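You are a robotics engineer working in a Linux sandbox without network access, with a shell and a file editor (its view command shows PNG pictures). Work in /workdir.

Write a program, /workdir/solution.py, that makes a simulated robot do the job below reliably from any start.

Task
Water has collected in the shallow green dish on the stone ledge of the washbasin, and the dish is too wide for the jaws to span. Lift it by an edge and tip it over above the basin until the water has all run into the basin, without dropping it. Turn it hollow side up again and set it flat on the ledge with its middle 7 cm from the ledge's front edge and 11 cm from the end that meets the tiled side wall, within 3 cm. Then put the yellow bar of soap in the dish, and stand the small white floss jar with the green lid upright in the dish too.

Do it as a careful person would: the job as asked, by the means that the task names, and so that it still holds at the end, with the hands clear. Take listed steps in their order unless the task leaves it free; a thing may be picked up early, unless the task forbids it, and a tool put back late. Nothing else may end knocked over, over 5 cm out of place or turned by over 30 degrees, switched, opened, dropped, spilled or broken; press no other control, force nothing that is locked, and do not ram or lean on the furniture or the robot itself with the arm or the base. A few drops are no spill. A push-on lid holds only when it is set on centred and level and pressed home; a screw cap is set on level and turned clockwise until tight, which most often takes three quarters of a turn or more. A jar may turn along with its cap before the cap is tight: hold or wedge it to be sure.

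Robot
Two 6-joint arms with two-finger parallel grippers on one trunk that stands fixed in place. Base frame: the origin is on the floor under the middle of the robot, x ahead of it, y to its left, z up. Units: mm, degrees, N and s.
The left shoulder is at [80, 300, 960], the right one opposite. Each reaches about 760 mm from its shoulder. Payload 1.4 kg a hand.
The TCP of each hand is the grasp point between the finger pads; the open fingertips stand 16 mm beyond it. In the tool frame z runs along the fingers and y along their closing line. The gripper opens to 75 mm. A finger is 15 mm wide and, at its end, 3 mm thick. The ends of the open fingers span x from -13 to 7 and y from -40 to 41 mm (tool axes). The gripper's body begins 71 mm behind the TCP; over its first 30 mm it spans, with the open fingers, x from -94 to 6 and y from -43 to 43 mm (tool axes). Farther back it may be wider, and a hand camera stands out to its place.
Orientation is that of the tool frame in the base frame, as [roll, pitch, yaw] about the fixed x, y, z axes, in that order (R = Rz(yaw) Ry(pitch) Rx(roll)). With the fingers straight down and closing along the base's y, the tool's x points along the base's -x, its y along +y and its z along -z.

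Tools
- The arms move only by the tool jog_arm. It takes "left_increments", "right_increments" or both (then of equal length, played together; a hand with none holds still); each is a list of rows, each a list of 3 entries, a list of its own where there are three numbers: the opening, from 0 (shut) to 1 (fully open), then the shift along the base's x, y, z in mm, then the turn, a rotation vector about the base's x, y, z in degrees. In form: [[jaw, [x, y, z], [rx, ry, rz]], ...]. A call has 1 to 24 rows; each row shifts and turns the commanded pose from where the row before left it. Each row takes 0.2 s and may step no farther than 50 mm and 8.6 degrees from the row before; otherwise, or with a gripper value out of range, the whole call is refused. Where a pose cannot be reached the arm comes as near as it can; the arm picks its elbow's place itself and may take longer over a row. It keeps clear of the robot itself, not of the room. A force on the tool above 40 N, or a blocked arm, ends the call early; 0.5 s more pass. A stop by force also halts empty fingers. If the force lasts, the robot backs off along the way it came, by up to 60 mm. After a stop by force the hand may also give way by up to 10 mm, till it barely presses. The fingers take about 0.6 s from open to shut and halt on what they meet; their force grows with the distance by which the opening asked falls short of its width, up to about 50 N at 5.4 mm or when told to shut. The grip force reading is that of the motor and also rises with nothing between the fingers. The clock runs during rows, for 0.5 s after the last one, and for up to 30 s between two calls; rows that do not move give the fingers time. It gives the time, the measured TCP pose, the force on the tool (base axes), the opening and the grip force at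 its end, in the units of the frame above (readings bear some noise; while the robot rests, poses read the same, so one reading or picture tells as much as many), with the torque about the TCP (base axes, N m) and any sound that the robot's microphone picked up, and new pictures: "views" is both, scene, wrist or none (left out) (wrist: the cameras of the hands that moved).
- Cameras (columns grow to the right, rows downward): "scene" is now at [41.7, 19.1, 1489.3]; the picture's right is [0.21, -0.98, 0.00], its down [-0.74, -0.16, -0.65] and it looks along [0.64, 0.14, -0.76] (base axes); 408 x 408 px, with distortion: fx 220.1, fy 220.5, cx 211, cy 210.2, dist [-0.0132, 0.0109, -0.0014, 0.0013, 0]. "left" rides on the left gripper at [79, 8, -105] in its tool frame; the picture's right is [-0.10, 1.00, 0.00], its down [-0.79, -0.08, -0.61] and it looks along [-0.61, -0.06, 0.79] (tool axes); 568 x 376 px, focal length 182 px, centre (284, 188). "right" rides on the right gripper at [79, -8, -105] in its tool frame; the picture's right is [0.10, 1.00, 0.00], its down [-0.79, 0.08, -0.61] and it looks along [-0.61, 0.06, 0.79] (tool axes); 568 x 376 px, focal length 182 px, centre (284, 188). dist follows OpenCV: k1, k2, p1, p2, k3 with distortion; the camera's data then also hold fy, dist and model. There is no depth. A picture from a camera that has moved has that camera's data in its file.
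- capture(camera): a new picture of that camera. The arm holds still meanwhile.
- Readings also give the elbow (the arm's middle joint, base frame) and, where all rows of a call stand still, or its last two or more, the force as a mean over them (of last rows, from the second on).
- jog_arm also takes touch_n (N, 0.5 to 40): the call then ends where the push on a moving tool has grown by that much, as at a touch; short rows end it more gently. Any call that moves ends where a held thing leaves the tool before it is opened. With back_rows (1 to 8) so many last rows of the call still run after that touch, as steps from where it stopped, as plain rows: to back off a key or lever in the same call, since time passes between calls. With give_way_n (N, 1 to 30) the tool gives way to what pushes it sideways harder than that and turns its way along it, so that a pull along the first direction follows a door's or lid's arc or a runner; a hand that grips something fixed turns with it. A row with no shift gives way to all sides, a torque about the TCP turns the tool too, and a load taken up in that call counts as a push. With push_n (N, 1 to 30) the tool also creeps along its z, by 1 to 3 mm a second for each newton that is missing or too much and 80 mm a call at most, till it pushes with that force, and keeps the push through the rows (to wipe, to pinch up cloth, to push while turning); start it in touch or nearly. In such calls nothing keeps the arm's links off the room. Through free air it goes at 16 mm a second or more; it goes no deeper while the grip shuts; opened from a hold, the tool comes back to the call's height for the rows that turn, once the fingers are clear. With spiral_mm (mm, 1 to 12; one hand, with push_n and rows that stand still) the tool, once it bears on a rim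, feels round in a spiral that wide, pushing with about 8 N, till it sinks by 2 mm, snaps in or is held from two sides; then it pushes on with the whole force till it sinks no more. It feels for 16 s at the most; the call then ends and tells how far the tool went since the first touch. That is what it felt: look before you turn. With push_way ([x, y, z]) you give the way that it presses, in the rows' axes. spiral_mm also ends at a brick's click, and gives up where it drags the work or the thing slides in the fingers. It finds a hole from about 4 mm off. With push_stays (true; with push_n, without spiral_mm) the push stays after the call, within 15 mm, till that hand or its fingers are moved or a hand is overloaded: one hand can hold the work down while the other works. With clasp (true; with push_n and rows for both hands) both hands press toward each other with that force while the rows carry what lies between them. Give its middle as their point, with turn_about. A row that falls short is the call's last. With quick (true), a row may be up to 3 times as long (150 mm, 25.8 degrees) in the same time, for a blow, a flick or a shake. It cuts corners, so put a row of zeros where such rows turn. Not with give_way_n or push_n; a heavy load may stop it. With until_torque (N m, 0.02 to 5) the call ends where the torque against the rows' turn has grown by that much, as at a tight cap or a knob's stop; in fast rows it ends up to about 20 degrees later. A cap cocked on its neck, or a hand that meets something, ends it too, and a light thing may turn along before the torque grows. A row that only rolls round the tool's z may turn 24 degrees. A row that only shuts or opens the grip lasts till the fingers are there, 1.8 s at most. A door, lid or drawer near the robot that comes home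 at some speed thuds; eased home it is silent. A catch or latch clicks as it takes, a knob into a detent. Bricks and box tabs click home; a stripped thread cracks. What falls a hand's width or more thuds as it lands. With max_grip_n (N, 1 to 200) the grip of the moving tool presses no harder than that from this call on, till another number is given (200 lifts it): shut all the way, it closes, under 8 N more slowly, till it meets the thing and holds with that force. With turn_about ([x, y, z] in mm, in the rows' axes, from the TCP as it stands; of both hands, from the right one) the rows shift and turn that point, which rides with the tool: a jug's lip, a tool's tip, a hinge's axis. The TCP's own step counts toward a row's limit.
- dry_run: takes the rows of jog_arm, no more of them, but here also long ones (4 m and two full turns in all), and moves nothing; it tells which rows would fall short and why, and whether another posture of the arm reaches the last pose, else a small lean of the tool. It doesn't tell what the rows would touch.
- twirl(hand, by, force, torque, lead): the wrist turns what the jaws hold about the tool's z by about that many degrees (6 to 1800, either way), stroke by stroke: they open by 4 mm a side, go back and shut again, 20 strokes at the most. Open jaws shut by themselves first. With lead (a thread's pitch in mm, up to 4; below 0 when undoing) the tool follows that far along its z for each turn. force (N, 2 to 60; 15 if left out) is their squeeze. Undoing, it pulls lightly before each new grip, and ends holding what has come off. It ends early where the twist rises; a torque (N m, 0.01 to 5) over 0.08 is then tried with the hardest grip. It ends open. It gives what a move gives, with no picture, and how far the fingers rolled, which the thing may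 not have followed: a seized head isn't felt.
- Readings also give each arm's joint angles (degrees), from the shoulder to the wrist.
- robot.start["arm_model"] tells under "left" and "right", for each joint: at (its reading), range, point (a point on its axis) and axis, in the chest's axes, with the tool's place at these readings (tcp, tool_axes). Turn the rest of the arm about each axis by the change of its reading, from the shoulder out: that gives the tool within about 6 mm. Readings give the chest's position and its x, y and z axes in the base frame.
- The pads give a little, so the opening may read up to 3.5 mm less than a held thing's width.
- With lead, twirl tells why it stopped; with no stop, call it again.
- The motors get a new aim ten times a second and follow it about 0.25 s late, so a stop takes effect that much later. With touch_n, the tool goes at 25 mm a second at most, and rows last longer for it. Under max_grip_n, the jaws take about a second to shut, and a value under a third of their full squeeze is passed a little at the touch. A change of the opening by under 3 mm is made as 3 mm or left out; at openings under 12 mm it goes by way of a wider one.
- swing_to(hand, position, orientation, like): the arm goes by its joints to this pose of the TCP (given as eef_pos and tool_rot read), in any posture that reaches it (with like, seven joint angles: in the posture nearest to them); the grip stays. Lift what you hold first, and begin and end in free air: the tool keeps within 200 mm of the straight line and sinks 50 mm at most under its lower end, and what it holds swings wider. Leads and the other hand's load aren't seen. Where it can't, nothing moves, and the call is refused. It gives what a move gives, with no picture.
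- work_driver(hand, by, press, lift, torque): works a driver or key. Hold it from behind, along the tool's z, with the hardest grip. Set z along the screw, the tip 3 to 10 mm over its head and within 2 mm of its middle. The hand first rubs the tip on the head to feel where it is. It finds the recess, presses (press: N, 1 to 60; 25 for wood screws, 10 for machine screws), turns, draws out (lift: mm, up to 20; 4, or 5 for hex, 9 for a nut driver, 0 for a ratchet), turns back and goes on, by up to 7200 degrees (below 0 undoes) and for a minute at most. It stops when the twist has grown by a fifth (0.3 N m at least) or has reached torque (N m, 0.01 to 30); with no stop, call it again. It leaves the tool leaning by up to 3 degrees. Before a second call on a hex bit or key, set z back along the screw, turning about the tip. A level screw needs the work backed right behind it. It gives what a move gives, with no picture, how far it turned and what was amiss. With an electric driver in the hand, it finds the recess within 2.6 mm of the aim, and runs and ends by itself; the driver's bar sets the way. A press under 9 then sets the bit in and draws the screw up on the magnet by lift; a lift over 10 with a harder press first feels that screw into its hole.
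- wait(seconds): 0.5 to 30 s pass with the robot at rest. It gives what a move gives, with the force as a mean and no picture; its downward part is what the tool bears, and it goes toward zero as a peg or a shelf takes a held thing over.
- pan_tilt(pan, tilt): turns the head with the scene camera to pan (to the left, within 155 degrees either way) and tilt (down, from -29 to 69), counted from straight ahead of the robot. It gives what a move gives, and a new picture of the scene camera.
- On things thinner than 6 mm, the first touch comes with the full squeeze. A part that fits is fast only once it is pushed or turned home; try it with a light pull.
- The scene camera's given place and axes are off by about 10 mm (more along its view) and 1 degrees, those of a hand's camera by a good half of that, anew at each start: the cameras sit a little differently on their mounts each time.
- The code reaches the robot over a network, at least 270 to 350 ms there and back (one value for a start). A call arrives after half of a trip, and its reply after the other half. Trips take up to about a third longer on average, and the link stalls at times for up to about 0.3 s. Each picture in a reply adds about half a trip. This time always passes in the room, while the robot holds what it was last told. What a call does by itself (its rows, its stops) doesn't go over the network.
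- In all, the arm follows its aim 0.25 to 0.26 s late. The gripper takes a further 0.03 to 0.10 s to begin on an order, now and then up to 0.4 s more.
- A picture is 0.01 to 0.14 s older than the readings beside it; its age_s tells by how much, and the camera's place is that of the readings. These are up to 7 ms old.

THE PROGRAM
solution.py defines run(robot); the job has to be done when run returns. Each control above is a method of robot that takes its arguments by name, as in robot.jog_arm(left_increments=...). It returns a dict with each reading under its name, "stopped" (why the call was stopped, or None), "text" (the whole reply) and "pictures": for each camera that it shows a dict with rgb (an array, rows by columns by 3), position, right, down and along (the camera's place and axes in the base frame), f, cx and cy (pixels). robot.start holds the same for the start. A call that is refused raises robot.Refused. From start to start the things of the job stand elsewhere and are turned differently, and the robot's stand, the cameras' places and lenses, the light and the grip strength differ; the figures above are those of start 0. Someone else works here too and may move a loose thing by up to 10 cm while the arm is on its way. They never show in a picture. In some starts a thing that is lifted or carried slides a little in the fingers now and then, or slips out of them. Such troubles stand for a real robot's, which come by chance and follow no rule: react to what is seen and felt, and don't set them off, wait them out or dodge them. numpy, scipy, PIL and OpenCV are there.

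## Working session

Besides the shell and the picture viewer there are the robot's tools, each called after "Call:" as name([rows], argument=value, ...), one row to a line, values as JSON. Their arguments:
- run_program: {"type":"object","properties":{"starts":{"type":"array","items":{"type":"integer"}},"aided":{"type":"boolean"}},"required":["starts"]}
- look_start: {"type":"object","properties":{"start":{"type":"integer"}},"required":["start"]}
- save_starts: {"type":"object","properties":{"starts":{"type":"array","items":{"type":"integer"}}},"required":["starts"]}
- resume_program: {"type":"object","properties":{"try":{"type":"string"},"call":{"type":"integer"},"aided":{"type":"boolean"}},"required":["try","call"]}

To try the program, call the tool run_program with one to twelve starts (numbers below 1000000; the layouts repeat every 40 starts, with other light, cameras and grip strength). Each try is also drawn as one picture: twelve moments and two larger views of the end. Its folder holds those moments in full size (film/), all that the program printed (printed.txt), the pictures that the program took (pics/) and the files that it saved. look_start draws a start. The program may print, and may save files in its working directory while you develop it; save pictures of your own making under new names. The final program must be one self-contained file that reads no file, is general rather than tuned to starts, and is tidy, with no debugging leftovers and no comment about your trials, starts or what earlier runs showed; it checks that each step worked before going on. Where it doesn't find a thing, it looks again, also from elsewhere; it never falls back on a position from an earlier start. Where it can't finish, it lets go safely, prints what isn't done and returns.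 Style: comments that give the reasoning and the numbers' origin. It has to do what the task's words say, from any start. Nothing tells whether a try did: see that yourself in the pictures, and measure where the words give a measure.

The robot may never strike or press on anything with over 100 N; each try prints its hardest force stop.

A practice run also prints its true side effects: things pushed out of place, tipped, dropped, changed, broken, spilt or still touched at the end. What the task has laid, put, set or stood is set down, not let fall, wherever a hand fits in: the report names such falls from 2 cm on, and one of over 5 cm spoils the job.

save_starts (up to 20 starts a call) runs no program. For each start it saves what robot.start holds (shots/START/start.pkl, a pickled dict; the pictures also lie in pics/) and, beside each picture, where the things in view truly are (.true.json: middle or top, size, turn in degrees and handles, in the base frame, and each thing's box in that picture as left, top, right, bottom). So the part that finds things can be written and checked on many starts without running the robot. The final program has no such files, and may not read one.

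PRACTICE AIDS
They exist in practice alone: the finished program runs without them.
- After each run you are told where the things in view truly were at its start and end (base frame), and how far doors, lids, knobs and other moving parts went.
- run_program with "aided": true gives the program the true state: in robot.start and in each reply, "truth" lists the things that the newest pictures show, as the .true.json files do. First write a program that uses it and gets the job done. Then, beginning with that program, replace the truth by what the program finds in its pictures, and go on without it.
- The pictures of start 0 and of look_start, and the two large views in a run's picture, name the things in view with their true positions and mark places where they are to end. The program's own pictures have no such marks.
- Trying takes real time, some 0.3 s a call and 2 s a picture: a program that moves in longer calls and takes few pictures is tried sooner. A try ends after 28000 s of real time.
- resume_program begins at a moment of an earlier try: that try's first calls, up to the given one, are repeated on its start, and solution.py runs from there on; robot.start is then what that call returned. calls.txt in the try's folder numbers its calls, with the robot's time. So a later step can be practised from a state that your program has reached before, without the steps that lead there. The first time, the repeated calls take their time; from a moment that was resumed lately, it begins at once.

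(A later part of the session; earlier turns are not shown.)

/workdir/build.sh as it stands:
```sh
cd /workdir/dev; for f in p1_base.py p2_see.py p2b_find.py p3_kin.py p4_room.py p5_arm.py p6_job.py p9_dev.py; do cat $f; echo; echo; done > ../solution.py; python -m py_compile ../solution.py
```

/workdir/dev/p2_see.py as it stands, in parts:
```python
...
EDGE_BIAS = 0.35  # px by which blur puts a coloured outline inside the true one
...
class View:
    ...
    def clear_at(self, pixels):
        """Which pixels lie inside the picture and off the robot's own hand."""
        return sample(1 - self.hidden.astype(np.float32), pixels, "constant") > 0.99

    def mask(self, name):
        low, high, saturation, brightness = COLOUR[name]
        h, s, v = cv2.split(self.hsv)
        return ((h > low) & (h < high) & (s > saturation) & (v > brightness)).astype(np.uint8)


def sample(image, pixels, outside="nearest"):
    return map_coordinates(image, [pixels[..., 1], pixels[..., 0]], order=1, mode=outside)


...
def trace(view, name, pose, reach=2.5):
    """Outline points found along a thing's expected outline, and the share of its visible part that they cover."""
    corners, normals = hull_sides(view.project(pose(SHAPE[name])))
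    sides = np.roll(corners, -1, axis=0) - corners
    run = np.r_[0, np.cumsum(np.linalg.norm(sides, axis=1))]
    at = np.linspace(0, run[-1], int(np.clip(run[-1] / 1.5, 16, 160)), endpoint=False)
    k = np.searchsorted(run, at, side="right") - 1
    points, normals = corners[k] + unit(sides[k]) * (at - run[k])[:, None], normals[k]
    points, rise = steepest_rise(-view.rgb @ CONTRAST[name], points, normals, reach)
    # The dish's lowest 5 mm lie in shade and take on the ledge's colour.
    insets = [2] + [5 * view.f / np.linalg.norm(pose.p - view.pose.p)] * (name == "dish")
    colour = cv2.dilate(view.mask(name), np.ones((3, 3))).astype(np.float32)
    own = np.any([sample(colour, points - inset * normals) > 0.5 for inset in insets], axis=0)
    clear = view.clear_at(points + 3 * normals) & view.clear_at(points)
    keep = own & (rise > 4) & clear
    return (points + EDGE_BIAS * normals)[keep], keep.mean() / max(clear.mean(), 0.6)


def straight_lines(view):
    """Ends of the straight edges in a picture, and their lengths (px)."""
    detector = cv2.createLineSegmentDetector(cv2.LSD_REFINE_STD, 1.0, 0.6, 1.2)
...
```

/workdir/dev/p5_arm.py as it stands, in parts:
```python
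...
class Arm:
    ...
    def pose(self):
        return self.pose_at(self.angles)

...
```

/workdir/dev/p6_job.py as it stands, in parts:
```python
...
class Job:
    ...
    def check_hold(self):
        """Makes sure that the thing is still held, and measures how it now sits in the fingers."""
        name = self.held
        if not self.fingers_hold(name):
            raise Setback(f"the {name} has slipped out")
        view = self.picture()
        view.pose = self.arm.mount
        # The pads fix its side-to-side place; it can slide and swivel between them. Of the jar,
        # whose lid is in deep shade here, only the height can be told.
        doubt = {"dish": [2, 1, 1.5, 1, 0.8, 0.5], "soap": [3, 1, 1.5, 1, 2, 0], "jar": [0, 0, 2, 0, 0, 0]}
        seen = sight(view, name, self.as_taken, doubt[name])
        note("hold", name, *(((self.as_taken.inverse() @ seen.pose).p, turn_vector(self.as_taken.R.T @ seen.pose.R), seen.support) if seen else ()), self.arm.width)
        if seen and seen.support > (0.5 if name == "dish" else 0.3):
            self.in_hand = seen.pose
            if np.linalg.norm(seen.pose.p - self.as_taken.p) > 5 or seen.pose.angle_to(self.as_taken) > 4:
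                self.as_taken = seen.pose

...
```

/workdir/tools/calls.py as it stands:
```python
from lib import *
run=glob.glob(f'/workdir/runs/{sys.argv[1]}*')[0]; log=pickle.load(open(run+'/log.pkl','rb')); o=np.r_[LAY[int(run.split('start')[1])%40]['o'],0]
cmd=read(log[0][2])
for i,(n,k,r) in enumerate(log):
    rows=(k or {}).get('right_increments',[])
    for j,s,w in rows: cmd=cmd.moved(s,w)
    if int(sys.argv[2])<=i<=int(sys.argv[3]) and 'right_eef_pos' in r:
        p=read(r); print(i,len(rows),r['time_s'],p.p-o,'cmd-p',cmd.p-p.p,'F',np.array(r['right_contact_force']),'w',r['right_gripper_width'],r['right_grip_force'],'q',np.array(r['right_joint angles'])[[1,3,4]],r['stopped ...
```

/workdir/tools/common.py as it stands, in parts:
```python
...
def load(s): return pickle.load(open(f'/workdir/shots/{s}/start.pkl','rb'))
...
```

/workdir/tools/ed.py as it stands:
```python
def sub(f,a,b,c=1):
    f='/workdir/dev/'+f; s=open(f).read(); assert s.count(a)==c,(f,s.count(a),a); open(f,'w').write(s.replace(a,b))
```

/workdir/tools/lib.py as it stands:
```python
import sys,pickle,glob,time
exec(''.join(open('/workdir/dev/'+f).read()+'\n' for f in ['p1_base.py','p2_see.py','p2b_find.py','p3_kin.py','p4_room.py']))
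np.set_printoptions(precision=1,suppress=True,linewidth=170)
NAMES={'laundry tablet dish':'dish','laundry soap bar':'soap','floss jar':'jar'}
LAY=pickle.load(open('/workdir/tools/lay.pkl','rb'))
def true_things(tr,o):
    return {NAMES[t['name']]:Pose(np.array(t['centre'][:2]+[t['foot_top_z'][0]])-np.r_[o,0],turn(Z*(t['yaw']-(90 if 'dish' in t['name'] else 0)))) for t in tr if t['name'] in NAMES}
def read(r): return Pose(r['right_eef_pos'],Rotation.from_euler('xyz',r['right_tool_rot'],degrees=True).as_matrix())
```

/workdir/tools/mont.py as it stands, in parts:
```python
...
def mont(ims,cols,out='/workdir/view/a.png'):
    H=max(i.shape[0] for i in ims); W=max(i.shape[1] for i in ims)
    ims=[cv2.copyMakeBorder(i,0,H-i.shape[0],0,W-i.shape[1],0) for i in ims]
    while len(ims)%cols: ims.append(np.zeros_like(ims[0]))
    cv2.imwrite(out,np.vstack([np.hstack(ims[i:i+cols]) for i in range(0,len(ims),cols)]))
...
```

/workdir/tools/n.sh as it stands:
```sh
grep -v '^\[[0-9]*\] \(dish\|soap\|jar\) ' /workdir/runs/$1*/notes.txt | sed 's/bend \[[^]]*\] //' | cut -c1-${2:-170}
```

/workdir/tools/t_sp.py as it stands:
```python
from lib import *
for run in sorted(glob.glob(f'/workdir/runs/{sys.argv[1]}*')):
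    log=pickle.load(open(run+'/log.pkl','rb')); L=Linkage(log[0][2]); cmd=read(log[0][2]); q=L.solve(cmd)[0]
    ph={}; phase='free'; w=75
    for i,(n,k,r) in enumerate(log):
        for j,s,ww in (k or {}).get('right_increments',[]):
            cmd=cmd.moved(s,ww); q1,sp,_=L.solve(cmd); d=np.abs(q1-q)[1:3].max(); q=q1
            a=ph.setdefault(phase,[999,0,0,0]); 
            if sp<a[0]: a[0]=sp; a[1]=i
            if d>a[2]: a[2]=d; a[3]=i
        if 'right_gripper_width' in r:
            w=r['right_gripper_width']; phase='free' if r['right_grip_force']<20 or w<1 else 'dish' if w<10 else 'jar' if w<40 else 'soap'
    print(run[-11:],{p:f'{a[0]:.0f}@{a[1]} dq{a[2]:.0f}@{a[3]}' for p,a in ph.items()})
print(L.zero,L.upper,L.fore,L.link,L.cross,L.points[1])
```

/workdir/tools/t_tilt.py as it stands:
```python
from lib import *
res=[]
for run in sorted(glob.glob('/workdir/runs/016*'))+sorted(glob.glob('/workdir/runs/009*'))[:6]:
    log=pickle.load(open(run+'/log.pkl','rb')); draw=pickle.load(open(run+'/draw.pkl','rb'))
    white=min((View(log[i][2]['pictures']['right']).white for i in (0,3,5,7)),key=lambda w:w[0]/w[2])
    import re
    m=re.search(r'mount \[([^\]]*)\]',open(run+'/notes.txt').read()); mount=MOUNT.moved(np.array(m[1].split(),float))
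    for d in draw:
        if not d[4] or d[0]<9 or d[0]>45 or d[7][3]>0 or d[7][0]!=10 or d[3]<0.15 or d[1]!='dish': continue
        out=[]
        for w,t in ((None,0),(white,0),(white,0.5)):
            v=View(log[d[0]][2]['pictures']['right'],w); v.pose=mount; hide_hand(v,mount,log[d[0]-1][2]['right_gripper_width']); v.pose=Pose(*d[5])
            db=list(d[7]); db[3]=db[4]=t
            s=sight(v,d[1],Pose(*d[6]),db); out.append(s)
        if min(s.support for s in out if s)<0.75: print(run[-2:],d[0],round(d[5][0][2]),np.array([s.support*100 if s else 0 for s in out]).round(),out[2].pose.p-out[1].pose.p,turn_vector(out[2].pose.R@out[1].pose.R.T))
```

View /workdir/view/a.png

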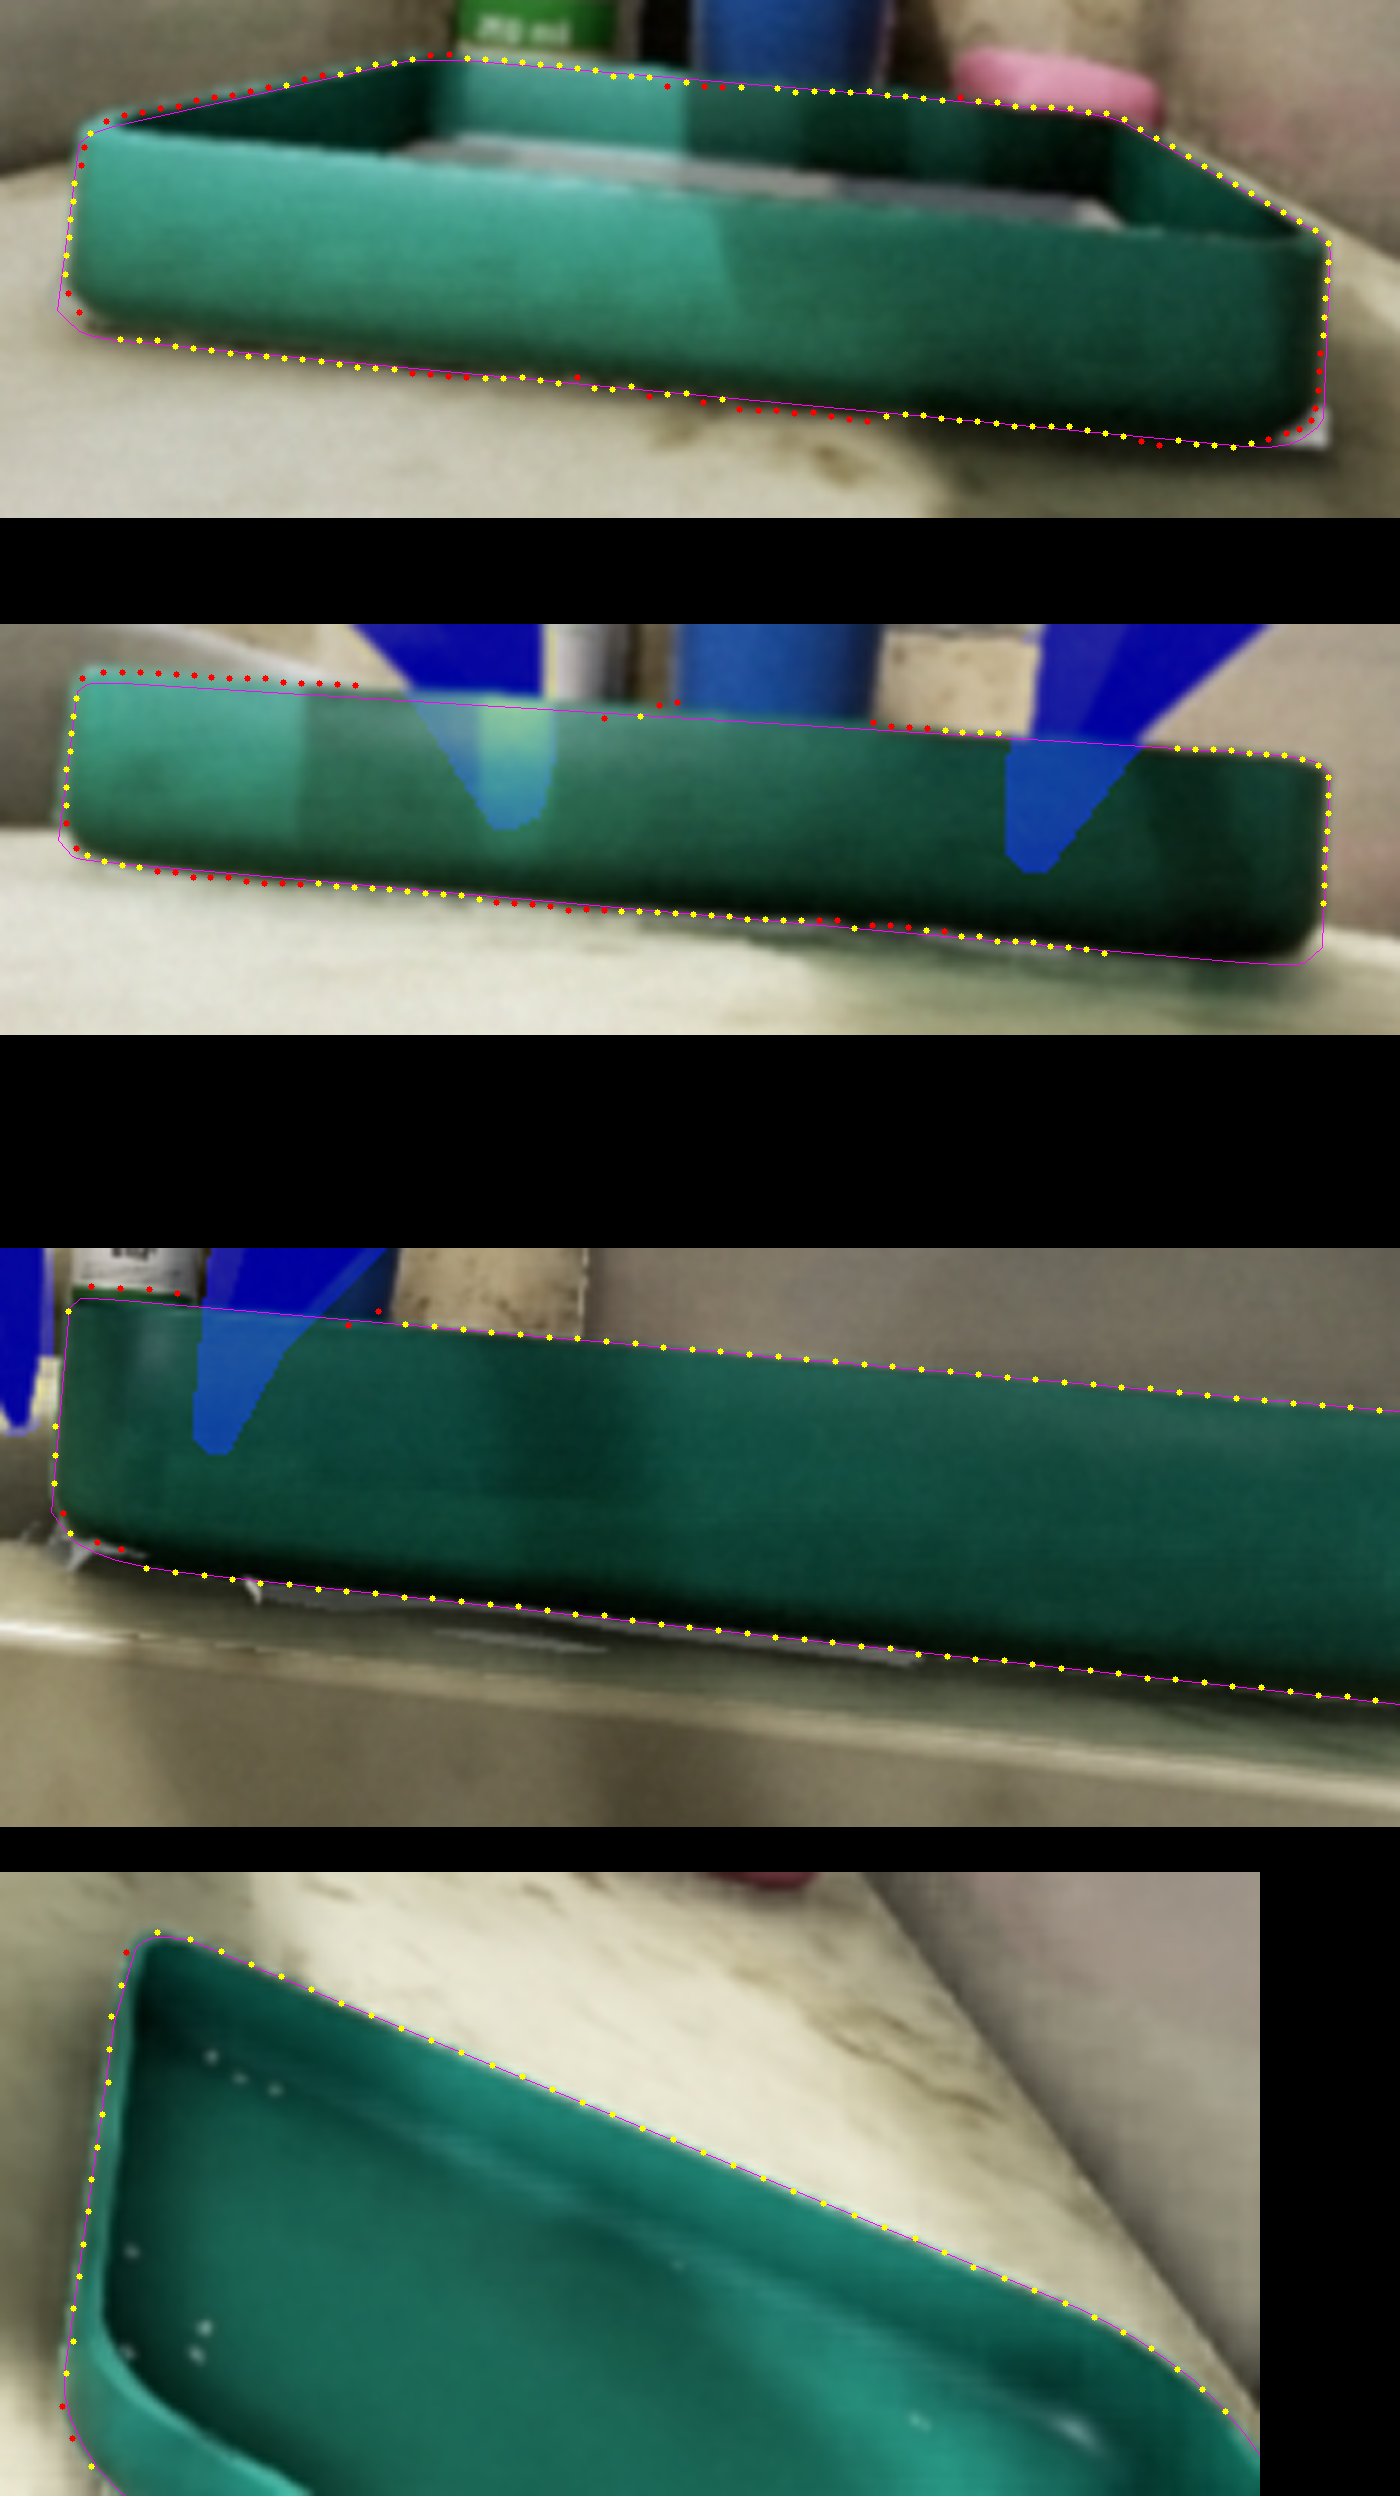

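```bash
cd /workdir/tools; python - <<'E'
from ed import sub
sub('p2_see.py','''    # The dish's lowest 5 mm lie in shade and take on the ledge's colour.
    insets = [2] + [5 * view.f / np.linalg.norm(pose.p - view.pose.p)] * (name == "dish")
    colour = cv2.dilate(view.mask(name), np.ones((3, 3))).astype(np.float32)
    own = np.any([sample(colour, points - inset * normals) > 0.5 for inset in insets], axis=0)
    clear = view.clear_at(points + 3 * normals) & view.clear_at(points)
    keep = own & (rise > 4) & clear
    return (points + EDGE_BIAS * normals)[keep], keep.mean() / max(clear.mean(), 0.6)
''','''    clear = view.clear_at(points + 3 * normals) & view.clear_at(points)
    # The dish's lowest 5 mm merge with its shadow: an edge there counts as found, but is too vague to fit.
    shade = 5 * view.f / np.linalg.norm(pose.p - view.pose.p) if name == "dish" else 2
    colour = cv2.dilate(view.mask(name), np.ones((3, 3))).astype(np.float32)
    crisp, vague = ((sample(colour, points - inset * normals) > 0.5) & (rise > 4) & clear for inset in (2, shade))
    return (points + EDGE_BIAS * normals)[crisp], (crisp | vague).mean() / max(clear.mean(), 0.6)
''')
E
python t_tilt.py; sed -i 's/q1,sp,_=L.solve/q1,sp=L.solve/' t_sp.py; python t_sp.py 016; sh n.sh 016_start49 | sed -n '/STEP putting/,$p' | grep -v 'room\|travel'
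```

```text
49 45 966 [53. 53. 55.] [-1.1  0.2  0.8] [ 0.3 -0.2  0.3]
51 14 761 [48. 71. 71.] [-1.5 -0.  -0.1] [ 0.6 -0.  -4.6]
51 24 760 [56. 70. 73.] [-1.2 -0.  -0.1] [ 0.4 -0.  -3.7]
51 34 757 [63. 73. 74.] [-0. -0.  0.] [ 0.  -0.  -0.3]
51 44 761 [59. 68. 72.] [-4.1 -0.5 -0.3] [ 0.9 -0.1 -8.6]
41 14 785 [69. 67. 69.] [-0.6 -0.8  0.1] [0.2 0.1 0.7]
016_start46 {'free': '16@68 dq8@4', 'dish': '27@43 dq5@53', 'soap': '19@72 dq5@74', 'jar': '25@93 dq4@95'}
016_start49 {'free': '10@48 dq7@4', 'dish': '38@23 dq5@33', 'soap': '11@70 dq5@72', 'jar': '39@97 dq2@99'}
016_start51 {'free': '16@13 dq7@4'}
016_start61 {'free': '9@48 dq7@4', 'dish': '29@23 dq5@33', 'soap': '14@52 dq5@54'}
[ -0.    0.   13.7 -13.7  90.   -0. ] 264.00748095461233 252.2178819988781 73.94609963930611 [ -43.9   -0.  -166.3] [  80.1 -300.   960. ]
[43] STEP putting the soap in the dish
[44] went [-2.   0.9 -0.3] [-0.3  0.2  0.2]
[45] look [-32.  270.8 924.4] {dish: ([ 74.  112.8 747.2] 0.86 0.53), soap: ([159.1 312.1 800.5] -10.64 1.00), jar: ([-19.2 318.9 800.2] 0.03 1.00)}
[45] choose soap (-6.48 [-20.   -5.3  16.7] 66.00 30.00 14.36)
[46] went [ 1.2 -0.4  1.9] [-0.   0.1 -0.4]
[47] look [137.3 310.1 859.8] {soap: ([163.  310.3 800. ] -12.60 0.86)}
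[49] off [-0.2 -0.8 -2. ] [-0.   0.1 -0.4]
[50] look [142.2 308.5 814.6] {soap: ([163.2 310.4 800.2] -11.20 0.56)}
[50] swing 3.61 16.67
[53] went [ 1.5 -0.1 -0.9] [ 0.2 -0.4 -0.1]
[54] look [142.9 299.9 858.3] {soap: ([167.  300.9 800.2] -3.36 0.84)}
[54] choose soap (0.33 [-21.8  -3.2  16.7] 66.00 20.00 12.86)
[55] went [0.9 0.6 1.7] [-0.1 -0.2 -0.2]
[56] look [144.1 299.6 861.3] {soap: ([167.7 300.2 799.7] -3.26 0.86)}
[58] off [-0.2 -0.3 -2. ] [-0.2  0.2  0.2]
[59] look [145.7 297.6 814.5] {soap: ([168.9 297.6 799.7] -3.34 0.56)}
[59] swing 6.85 7.28
[62] went [ 0.9 -1.3 -3.1] [-0.1  0.1 -0.3]
[63] look [144.  294.6 856.6] {soap: ([168.  297.5 800.1] 0.08 0.88)}
[63] choose soap (5.40 [-22.4  -2.1  16.7] 66.00 15.00 13.02)
[64] went [ 1.  -0.2  2.6] [-0.  -0.2 -0. ]
[65] look [144.7 295.2 861.9] {soap: ([169.4 298.  799.8] -1.01 0.88)}
[67] off [-0.4 -0.4 -2. ] [-0.1  0.1 -0.3]
[68] look [146.7 295.3 814.4] {soap: ([169.3 297.4 799.3] -1.08 0.61)}
[69] grip 54.10
[70] went [-0.7 -0.7 -7.3] [-0.4  0.6 -0.2]
[71] hold soap [10.5 -0.1  9. ] [ -1.4 -16.7   0. ] 0.74 54.10
[71] spot [ 0. 28.  3.] -0.00 3.24
[72] went [-0.9 -0.8 -1.2] [ 0.1  0.3 -0.1]
[73] look [ 43.1 140.2 806.3] {dish: ([ 73.6 110.9 747.7] 0.76 0.81)}
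[74] hold soap [ 0.5 -0.1  0.5] [-1.1 -0.1 -0. ] 0.71 54.10
[74] spot [ 0. 32.  3.] -0.00 2.28
[78] off [ 2.8 -0.3 10.2] [ 0.3 -1.6 -0.2]
[83] down [ 9.7 -0.   3.7]
[85] went [ 1.  -0.1  0.5] [ 0.2 -0.   0. ]
[86] went [ 0.3 -0.7  4.4] [ 0.1 -0.3 -0.2]
[87] look [-28.8 149.3 910. ] {dish: ([ 74.3 113.1 747.8] 0.86 0.89), soap: ([ 82.3 142.7 750.7] -1.34 0.85), jar: ([-18.5 318.4 800.1] 0.03 1.00)}
[87] STEP standing the jar in the dish
[88] went [ 0.1 -0.6 -0.4] [-0.2  0.  -0. ]
[89] look [-109.   248.6  934.8] {dish: ([ 74.5 112.2 748. ] 0.93 0.89), soap: ([ 86.5 140.8 746.9] -1.48 0.88), jar: ([-16.7 318.4 799.5] 0.01 1.00)}
[89] choose jar (21.00 [ 0.   0.  22.8] 38.00 15.00 43.17)
[90] went [1.5 0.8 2.9] [ 0.1 -0.1 -0.1]
[91] look [-15.8 319.  866. ] {soap: ([ 83.1 139.6 751.1] -1.21 0.76), jar: ([-17.8 317.2 800.2] 0.01 0.99)}
[94] off [ 0.1 -0.2 -0.8] [-0.1  0.1 -0.1]
[95] look [-17.9 317.2 822.1] {soap: ([ 81.8 140.4 751.9] -1.57 0.95), jar: ([-18.  316.8 800.1] 0.01 0.98)}
[96] grip 30.90
[97] went [ 0.5 -0.  -3.5] [-0.3  0.5 -0. ]
[98] hold jar [-0.  -0.   0.1] [0. 0. 0.] 0.32 30.90
[98] spot [  0. -36.   3.] -0.00 9.80
[99] went [ 0.3 -1.  -0.5] [-0.3  0.   0. ]
[100] look [ 75.1  76.2 808.6] {dish: ([ 74.8 110.9 747.9] 0.69 0.72), soap: ([ 82.5 140.6 750.9] -1.61 0.59)}
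[101] hold jar [-0.  -0.   0.1] [0. 0. 0.] 0.27 30.90
[101] spot [  0. -36.   3.] -0.00 10.46
[103] off [-1.4 -0.2 -1.6] [-0.1  0.6  0. ]
[104] down [0.7 0.1 0.3]
[106] went [ 1.4 -0.6 -1.2] [ 0.1  0.2 -0.2]
[107] went [ 0.7 -0.3  0.2] [-0.1  0.1 -0.3]
[108] look [-29.1 149.4 905.6] {dish: ([ 74.6 112.  747.9] 0.83 0.84), soap: ([ 83.6 141.9 749.5] -1.29 0.84), jar: ([ 83.8  73.7 744.4] 0.67 1.00)}
[109] went [1.9 0.7 2.4] [ 0.2 -0.3 -0.2]
```

```bash
cd /workdir/tools; python mont.py 016_start49 right 3 0.9 68 71 73 74 87 108; python calls.py 016_start49 74 85
```

```text
75 5 153.2 [ 50.4 140.8 781.5] cmd-p [-2.9 -1.3 -9.8] F [-2.6  0.6  2.3] w 53.9 45.5 q [ 50.7  91.4 -10.7]  
76 5 155.1 [ 51.4 141.1 780.4] cmd-p [ -9.1  -2.6 -14.7] F [-0.9 -0.1  3.2] w 53.9 44.7 q [ 50.8  91.9 -12. ]  
77 5 157.0 [ 51.2 141.2 780. ] cmd-p [-14.9  -4.  -20.3] F [-0.2  0.6  2.9] w 53.7 45.0 q [ 50.8  92.1 -12.4]  
78 5 158.9 [ 48.  139.5 776.5] cmd-p [-17.6  -3.7 -22.8] F [-2.8 -0.3  3.3] w 53.0 41.3 q [ 50.8  92.8 -12.6]  
79 5 160.7 [ 47.1 139.  773.2] cmd-p [-16.7  -3.2 -24.5] F [-3.3 -0.4  4.6] w 52.9 39.5 q [ 51.2  92.7 -12.6]  
80 5 162.6 [ 49.1 139.4 771.9] cmd-p [-18.7  -3.6 -28.2] F [-3.2  0.1  4.9] w 52.9 39.5 q [ 51.7  92.5 -13.4]  
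81 5 164.5 [ 52.  140.2 769.4] cmd-p [-21.6  -4.4 -30.7] F [-2.5 -0.5  5.7] w 52.5 38.9 q [ 52.3  92.4 -14.6]  
82 5 166.4 [ 52.7 139.3 766.1] cmd-p [-22.3  -3.5 -32.4] F [-3.9 -0.7  6.7] w 52.4 37.5 q [ 52.9  92.4 -15.3]  
83 5 168.3 [ 54.2 139.9 765.4] cmd-p [-23.8  -4.1 -36.7] F [-4.  -1.4  7.8] w 52.4 36.9 q [ 53.3  92.1 -15.7]  
84 3 170.0 [ 55.5 140.7 764.1] cmd-p [-25.1  -4.9 -35.4] F [-3.3 -1.4  6. ] w 65.3 0.0 q [ 53.6  92.  -16.4]  
85 7 172.3 [ 56.5 140.6 809.6] cmd-p [ 3.2  0.7 12.8] F [ 0.8  0.7 -2. ] w 65.3 0.1 q [47.5 91.3 -9.6]  
```

View /workdir/view/a.png

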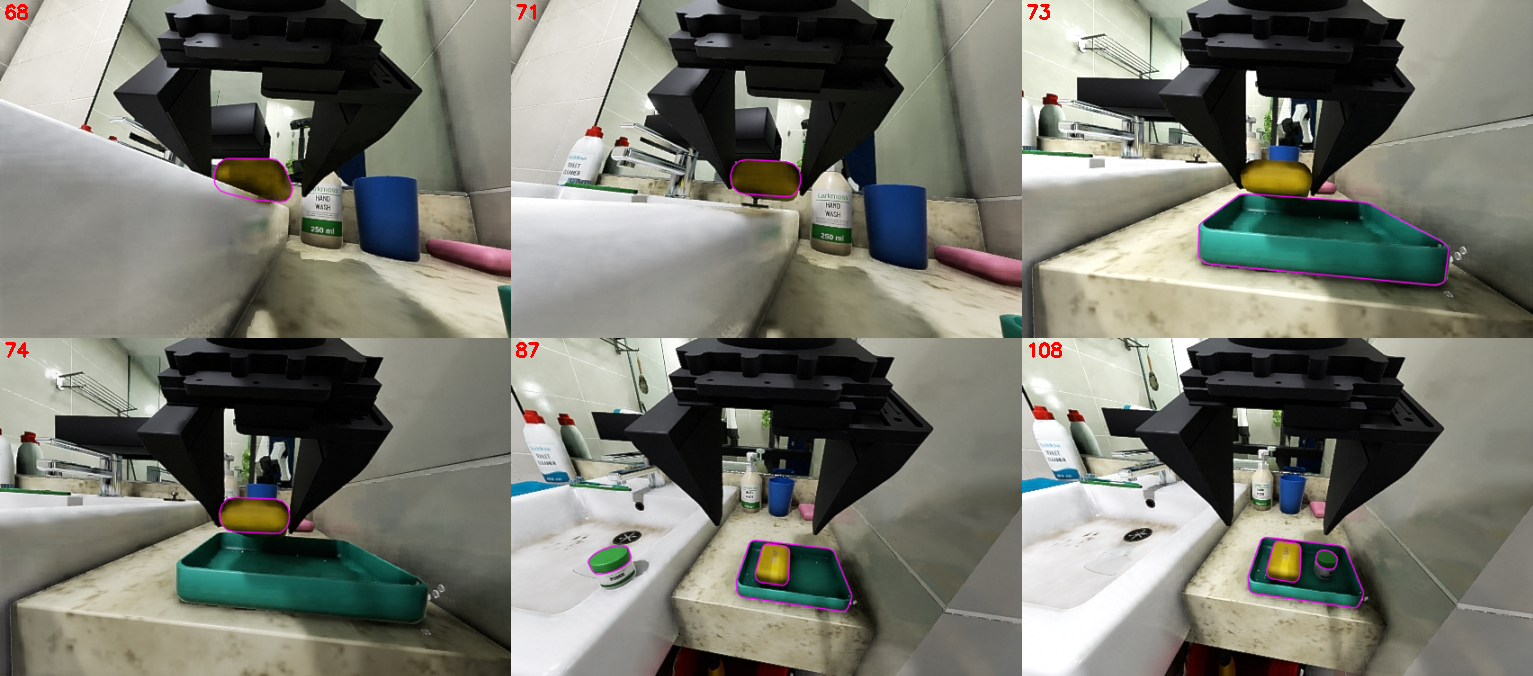

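```bash
cd /workdir/tools; python - <<'E'
from lib import *
from mont import mont
ims=[]
for run,i in (('016_start49',71),('016_start49',74),('016_start46',73),('016_start46',76)):
    log=pickle.load(open(f'/workdir/runs/{run}/log.pkl','rb'))
    im=log[i][2]['pictures']['right']['rgb'][::-1,::-1,::-1][150:250,220:350]
    ims.append(cv2.resize((255*(im/255)**0.7).astype(np.uint8),None,fx=5,fy=5,interpolation=cv2.INTER_CUBIC))
mont(ims,2)
E
grep -h 'hold soap' ../runs/00[6-9]*/notes.txt ../runs/016*/notes.txt | awk 'NR%2==1' | cut -c1-90; ls ../runs/016_start49/film
```

```text
[78] hold soap [ 6.1 -0.  -0.2] [ 0.4  0.3 -1.9] 0.80 0.22 [0.5 0.8 0.1 0.5 0.3 1.7] 51.50
[80] hold soap [1.8 1.5 0.4] [-0.1  0.6 -0.7] 0.63 0.14 [0.5 0.4 0.7 0.3 1.5 0.9] 52.20
[89] hold soap [ 0.9  1.  -0.8] [ 0.4 -0.4 -0.7] 0.57 0.18 [0.6 0.5 0.7 0.4 1.5 0.9] 53.00
[86] hold soap [-0.6  1.1  0.3] [-0.3  0.8 -1.9] 0.69 0.23 [0.7 0.5 0.2 0.4 0.3 0.9] 52.40
[54] hold soap [10.9 -0.3  0.3] [-0.2 -1.1 -0.1] 0.67 52.30
[55] hold soap [17.3 -0.8  0.2] [-0.4  0.1  0. ] 0.69 54.20
[74] hold soap [3. 0. 0.] [ 1.7  0.2 -0.4] 0.50 52.80
[53] hold soap [19.9 -0.5  4.7] [ 0.9 -3.3  0.2] 0.39 54.40
[64] hold soap [ 8.2 -0.2  0.1] [ 0.   0.2 -0.1] 0.84 54.30
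[63] hold soap [-1.1  1.  -0.5] [-0.5  0.1 -0.2] 0.94 54.90
[54] hold soap [-0.1  1.8  0.4] [ 0.3 -0.  -0.4] 0.85 52.90
[54] hold soap [ 3.4  1.9 -0. ] [ 0.4  0.5 -0.2] 0.90 52.40
[74] hold soap [0.3 0.6 0.2] [-0.2  0.1 -4.2] 0.96 52.50
[54] hold soap [ 3.5 -0.1  0.1] [0.1 0.3 0. ] 0.72 51.80
[54] hold soap [-0.5 -2.2  0.3] [-0.3  0.1 -5. ] 0.82 53.40
[55] hold soap [0.  1.2 0.4] [ 0.2 -1.4 -0.6] 0.84 52.00
[54] hold soap [ 1.5 -0.4  0.2] [ 0.2 -0.3  0.1] 0.93 51.40
[51] hold soap [2.4 0.1 0.2] [0.1 0.3 0. ] 0.83 51.50
[53] hold soap [2.4 2.4 0.3] [ 0.4  0.3 -0.2] 0.94 52.40
[73] hold soap [ 5.8  0.1 -0.6] [ 0.8  0.6 -0. ] 0.85 53.70
[71] hold soap [10.5 -0.1  9. ] [ -1.4 -16.7   0. ] 0.74 54.10
[53] hold soap [ 2.   0.1 -0.1] [0.1 0.3 0. ] 0.88 51.60
00_0s.png
01_19s.png
02_32s.png
03_54s.png
04_71s.png
05_94s.png
06_107s.png
07_129s.png
08_145s.png
09_172s.png
10_193s.png
11_218s.png
```

View /workdir/view/a.png

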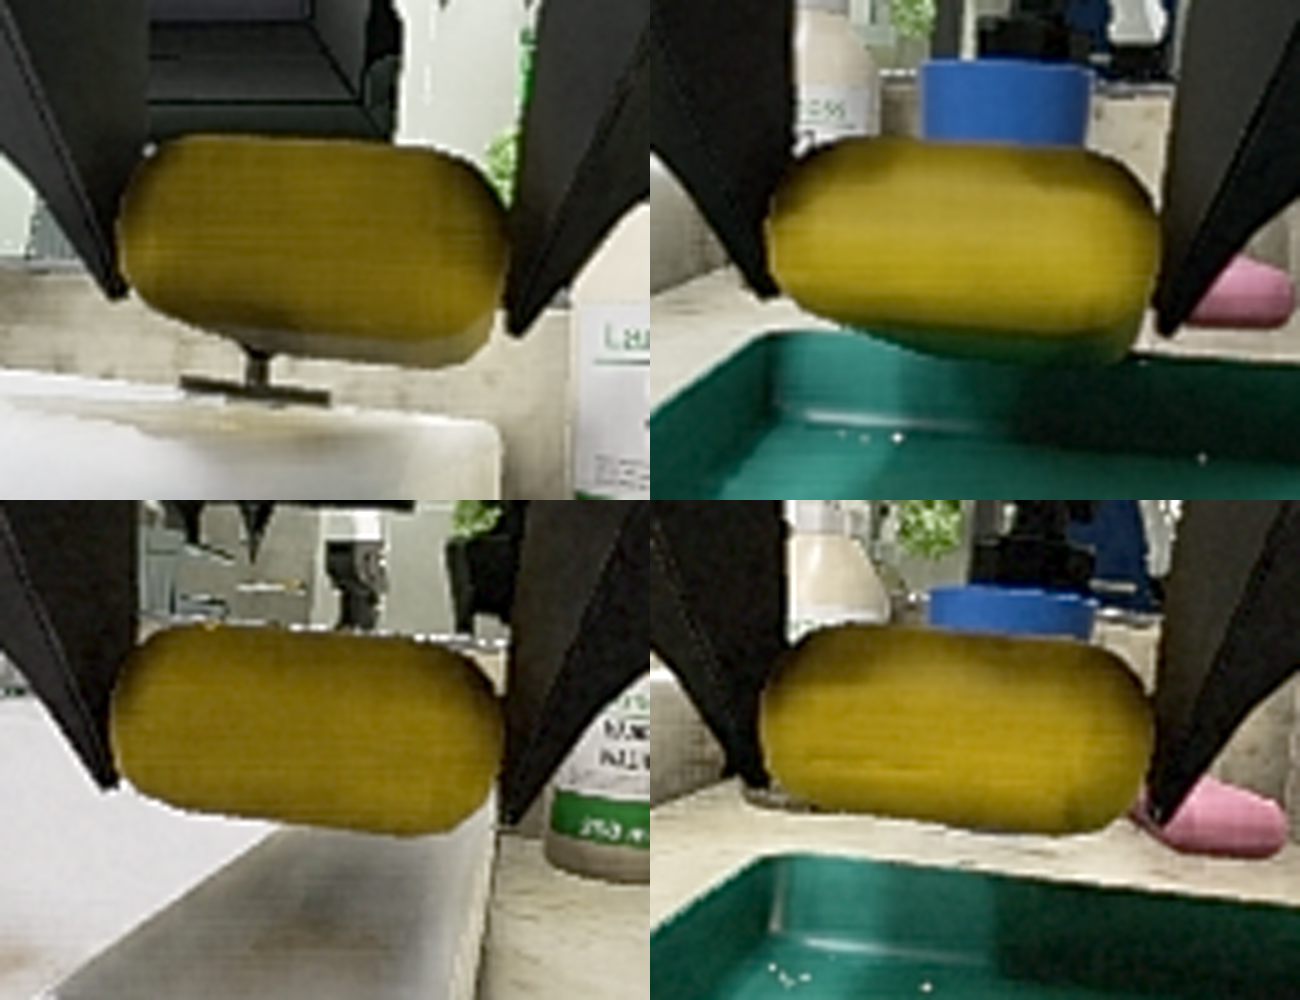

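```bash
cd /workdir/tools; python - <<'E'
from ed import sub
sub('p6_job.py','''        # The pads fix its side-to-side place; it can slide and swivel between them. Of the jar,
        # whose lid is in deep shade here, only the height can be told.
        doubt = {"dish": [2, 1, 1.5, 1, 0.8, 0.5], "soap": [3, 1, 1.5, 1, 2, 0], "jar": [0, 0, 2, 0, 0, 0]}''','''        # The pads fix its side-to-side place; it can slide and swivel between them. The soap shows end-on,
        # which hides its pitch, and of the jar, whose lid is in deep shade here, only the height can be told.
        doubt = {"dish": [2, 1, 1.5, 1, 0.8, 0.5], "soap": [3, 1, 1.5, 1, 0, 0], "jar": [0, 0, 2, 0, 0, 0]}''')
E
sh ../build.sh
```

```text
(no output)
```

Call:
run_program(starts=[51,61,59,68,77,73,78,65])

```text
start 51: the program ran to its end; ended at 203 s after 96 calls; force stops 0; side effects: none; picture: runs/017_start51/film.png
truly, at the start (base frame, mm): laundry tablet dish middle [770.0, -139.0, 760.0], turned 90.0 degrees; wash basin middle [763.0, 243.0, 615.0], turned 0.0 degrees; vanity ledge top [800.0, -140.0, 748.0], turned 0.0 degrees; laundry soap bar middle [680.0, 25.0, 813.0], turned 0.0 degrees; floss jar middle [526.0, 22.0, 818.0], turned -75.0 degrees
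truly, at the end (base frame, mm): laundry tablet dish middle [689.0, -169.0, 760.0], turned 89.0 degrees; wash basin middle [763.0, 243.0, 615.0], turned 0.0 degrees; vanity ledge top [800.0, -140.0, 748.0], turned 0.0 degrees; laundry soap bar middle [689.0, -140.0, 765.0], turned -8.0 degrees; floss jar middle [686.0, -205.0, 770.0], turned -100.0 degrees
truly, parts that move: hand wash pump slides from 0 (shut) to 13 (open) mm: -0 at the start, -0 to -0 on the way, -0 at the end; basin tap lever turns from 0 (shut) to 28 (open) degrees: -0 at the start, -0 to -0 on the way, -0 at the end
Done.

start 61: the program ran to its end; ended at 172 s after 85 calls; force stops 0; side effects: none; picture: runs/017_start61/film.png
truly, at the start (base frame, mm): laundry tablet dish middle [621.0, -85.0, 760.0], turned 90.0 degrees; wash basin middle [713.0, 293.0, 615.0], turned 0.0 degrees; vanity ledge top [750.0, -90.0, 748.0], turned 0.0 degrees; laundry soap bar middle [613.0, 77.0, 813.0], turned 166.0 degrees; floss jar middle [478.0, 169.0, 818.0], turned -159.0 degrees; basin tap lever middle [826.0, 293.0, 898.0], turned to -0.0 degrees (shut 0.0, open 28.0); toothbrush middle [802.0, 415.0, 809.0], turned 92.0 degrees
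truly, at the end (base frame, mm): laundry tablet dish middle [634.0, -119.0, 760.0], turned 89.0 degrees; wash basin middle [713.0, 293.0, 615.0], turned 0.0 degrees; vanity ledge top [750.0, -90.0, 748.0], turned 0.0 degrees; laundry soap bar middle [637.0, -94.0, 765.0], turned 176.0 degrees; floss jar middle [637.0, -153.0, 770.0], turned 165.0 degrees
truly, parts that move: basin tap lever turns from 0 (shut) to 28 (open) degrees: -0 at the start, -0 to -0 on the way, -0 at the end; hand wash pump slides from 0 (shut) to 13 (open) mm: -0 at the start, -0 to -0 on the way, -0 at the end
Done.

start 59: the program ran to its end; ended at 192 s after 95 calls; force stops 0; side effects: none; picture: runs/017_start59/film.png
truly, at the start (base frame, mm): laundry tablet dish middle [706.0, -145.0, 760.0], turned 90.0 degrees; wash basin middle [713.0, 293.0, 615.0], turned 0.0 degrees; vanity ledge top [750.0, -90.0, 748.0], turned 0.0 degrees; laundry soap bar middle [689.0, 77.0, 813.0], turned 176.0 degrees; floss jar middle [484.0, 125.0, 818.0], turned -104.0 degrees; basin tap lever middle [826.0, 293.0, 898.0], turned to -0.0 degrees (shut 0.0, open 28.0); toothbrush middle [802.0, 415.0, 809.0], turned 92.0 degrees
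truly, at the end (base frame, mm): laundry tablet dish middle [636.0, -117.0, 760.0], turned 89.0 degrees; wash basin middle [713.0, 293.0, 615.0], turned 0.0 degrees; vanity ledge top [750.0, -90.0, 748.0], turned 0.0 degrees; laundry soap bar middle [640.0, -91.0, 765.0], turned 176.0 degrees; floss jar middle [617.0, -152.0, 770.0], turned -120.0 degrees
truly, parts that move: basin tap lever turns from 0 (shut) to 28 (open) degrees: -0 at the start, -0 to -0 on the way, -0 at the end; hand wash pump slides from 0 (shut) to 13 (open) mm: -0 at the start, -0 to -0 on the way, -0 at the end
Done.

start 68: the program ran to its end; ended at 186 s after 94 calls; force stops 0; side effects: none; picture: runs/017_start68/film.png
truly, at the start (base frame, mm): laundry tablet dish middle [669.0, -120.0, 760.0], turned 90.0 degrees; wash basin middle [713.0, 293.0, 615.0], turned 0.0 degrees; vanity ledge top [750.0, -90.0, 748.0], turned 0.0 degrees; laundry soap bar middle [648.0, 77.0, 813.0], turned 171.0 degrees; floss jar middle [517.0, 79.0, 818.0], turned -49.0 degrees; basin tap lever middle [826.0, 293.0, 898.0], turned to -0.0 degrees (shut 0.0, open 28.0); toothbrush middle [802.0, 415.0, 809.0], turned 92.0 degrees
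truly, at the end (base frame, mm): laundry tablet dish middle [634.0, -118.0, 760.0], turned 90.0 degrees; wash basin middle [713.0, 293.0, 615.0], turned 0.0 degrees; vanity ledge top [750.0, -90.0, 748.0], turned 0.0 degrees; laundry soap bar middle [636.0, -88.0, 765.0], turned 176.0 degrees; floss jar middle [634.0, -155.0, 770.0], turned -64.0 degrees
truly, parts that move: basin tap lever turns from 0 (shut) to 28 (open) degrees: -0 at the start, -0 to -0 on the way, -0 at the end; hand wash pump slides from 0 (shut) to 13 (open) mm: -0 at the start, -0 to -0 on the way, -0 at the end
Done.

start 77: the program ran to its end; ended at 200 s after 96 calls; force stops 0; side effects: none; picture: runs/017_start77/film.png
truly, at the start (base frame, mm): laundry tablet dish middle [733.0, -196.0, 760.0], turned 90.0 degrees; wash basin middle [713.0, 243.0, 615.0], turned 0.0 degrees; vanity ledge top [750.0, -140.0, 748.0], turned 0.0 degrees; laundry soap bar middle [622.0, 34.0, 813.0], turned -2.0 degrees; floss jar middle [478.0, 19.0, 818.0], turned -9.0 degrees; toothbrush middle [802.0, 365.0, 809.0], turned 92.0 degrees; basin tap lever middle [826.0, 243.0, 898.0], turned to -0.0 degrees (shut 0.0, open 28.0); toothbrush middle [822.0, 385.0, 809.0], turned 86.0 degrees; teal hand towel middle [698.0, 603.0, 766.0], its own corners [[543.0, 515.0, 747.0], [558.0, 515.0, 762.0], [561.0, 489.0, 754.0], [543.0, 521.0, 781.0]], 28% lying open
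truly, at the end (base frame, mm): laundry tablet dish middle [635.0, -169.0, 760.0], turned 89.0 degrees; wash basin middle [713.0, 243.0, 615.0], turned 0.0 degrees; vanity ledge top [750.0, -140.0, 748.0], turned 0.0 degrees; laundry soap bar middle [635.0, -143.0, 765.0], turned 4.0 degrees; floss jar middle [636.0, -207.0, 770.0], turned -25.0 degrees
truly, parts that move: basin tap lever turns from 0 (shut) to 28 (open) degrees: -0 at the start, -0 to -0 on the way, -0 at the end; hand wash pump slides from 0 (shut) to 13 (open) mm: -0 at the start, -0 to -0 on the way, -0 at the end
Done.

start 73: the program ran to its end; ended at 173 s after 85 calls; force stops 0; side effects: none; picture: runs/017_start73/film.png
truly, at the start (base frame, mm): laundry tablet dish middle [664.0, -201.0, 760.0], turned 90.0 degrees; wash basin middle [713.0, 193.0, 615.0], turned 0.0 degrees; vanity ledge top [750.0, -190.0, 748.0], turned 0.0 degrees; laundry soap bar middle [693.0, -18.0, 813.0], turned 178.0 degrees; floss jar middle [484.0, 10.0, 818.0], turned 108.0 degrees; toothbrush middle [802.0, 315.0, 809.0], turned 92.0 degrees; teal hand towel middle [698.0, 553.0, 766.0], its own corners [[543.0, 465.0, 747.0], [558.0, 465.0, 762.0], [561.0, 439.0, 754.0], [543.0, 471.0, 781.0]], 28% lying open; toothbrush middle [822.0, 335.0, 809.0], turned 86.0 degrees; basin tap lever middle [826.0, 193.0, 898.0], turned to -0.0 degrees (shut 0.0, open 28.0)
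truly, at the end (base frame, mm): laundry tablet dish middle [638.0, -221.0, 760.0], turned 89.0 degrees; wash basin middle [713.0, 193.0, 615.0], turned 0.0 degrees; vanity ledge top [750.0, -190.0, 748.0], turned 0.0 degrees; laundry soap bar middle [641.0, -193.0, 765.0], turned 178.0 degrees; floss jar middle [643.0, -257.0, 770.0], turned 93.0 degrees
truly, parts that move: basin tap lever turns from 0 (shut) to 28 (open) degrees: -0 at the start, -0 to -0 on the way, -0 at the end; hand wash pump slides from 0 (shut) to 13 (open) mm: -0 at the start, -0 to -0 on the way, -0 at the end
Done.

start 78: the program ran to its end; ended at 186 s after 95 calls; force stops 0; side effects: none; picture: runs/017_start78/film.png
truly, at the start (base frame, mm): laundry tablet dish middle [675.0, -46.0, 760.0], turned 90.0 degrees; wash basin middle [713.0, 293.0, 615.0], turned 0.0 degrees; vanity ledge top [750.0, -90.0, 748.0], turned 0.0 degrees; laundry soap bar middle [694.0, 75.0, 813.0], turned -178.0 degrees; floss jar middle [549.0, 68.0, 818.0], turned 155.0 degrees; basin tap lever middle [826.0, 293.0, 898.0], turned to -0.0 degrees (shut 0.0, open 28.0); toothbrush middle [802.0, 415.0, 809.0], turned 92.0 degrees
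truly, at the end (base frame, mm): laundry tablet dish middle [636.0, -118.0, 760.0], turned 90.0 degrees; wash basin middle [713.0, 293.0, 615.0], turned 0.0 degrees; vanity ledge top [750.0, -90.0, 748.0], turned 0.0 degrees; laundry soap bar middle [642.0, -92.0, 765.0], turned 174.0 degrees; floss jar middle [633.0, -156.0, 770.0], turned 139.0 degrees
truly, parts that move: basin tap lever turns from 0 (shut) to 28 (open) degrees: -0 at the start, -0 to -0 on the way, -0 at the end; hand wash pump slides from 0 (shut) to 13 (open) mm: -0 at the start, -0 to -0 on the way, -0 at the end
Done.

start 65: the program ran to its end; ended at 217 s after 106 calls; force stops 0; side effects: none; picture: runs/017_start65/film.png
truly, at the start (base frame, mm): laundry tablet dish middle [718.0, -86.0, 760.0], turned 90.0 degrees; wash basin middle [713.0, 243.0, 615.0], turned 0.0 degrees; vanity ledge top [750.0, -140.0, 748.0], turned 0.0 degrees; laundry soap bar middle [537.0, 29.0, 813.0], turned -172.0 degrees; floss jar middle [473.0, 130.0, 818.0], turned 0.0 degrees; toothbrush middle [802.0, 365.0, 809.0], turned 92.0 degrees; basin tap lever middle [826.0, 243.0, 898.0], turned to -0.0 degrees (shut 0.0, open 28.0); toothbrush middle [822.0, 385.0, 809.0], turned 86.0 degrees; teal hand towel middle [698.0, 603.0, 766.0], its own corners [[543.0, 515.0, 747.0], [558.0, 515.0, 762.0], [561.0, 489.0, 754.0], [543.0, 521.0, 781.0]], 28% lying open
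truly, at the end (base frame, mm): laundry tablet dish middle [635.0, -169.0, 760.0], turned 90.0 degrees; wash basin middle [713.0, 243.0, 615.0], turned 0.0 degrees; vanity ledge top [750.0, -140.0, 748.0], turned 0.0 degrees; laundry soap bar middle [636.0, -145.0, 765.0], turned 180.0 degrees; floss jar middle [633.0, -210.0, 770.0], turned -23.0 degrees
truly, parts that move: basin tap lever turns from 0 (shut) to 28 (open) degrees: -0 at the start, -0 to -0 on the way, -0 at the end; hand wash pump slides from 0 (shut) to 13 (open) mm: -0 at the start, -0 to -0 on the way, -0 at the end
Done.
```

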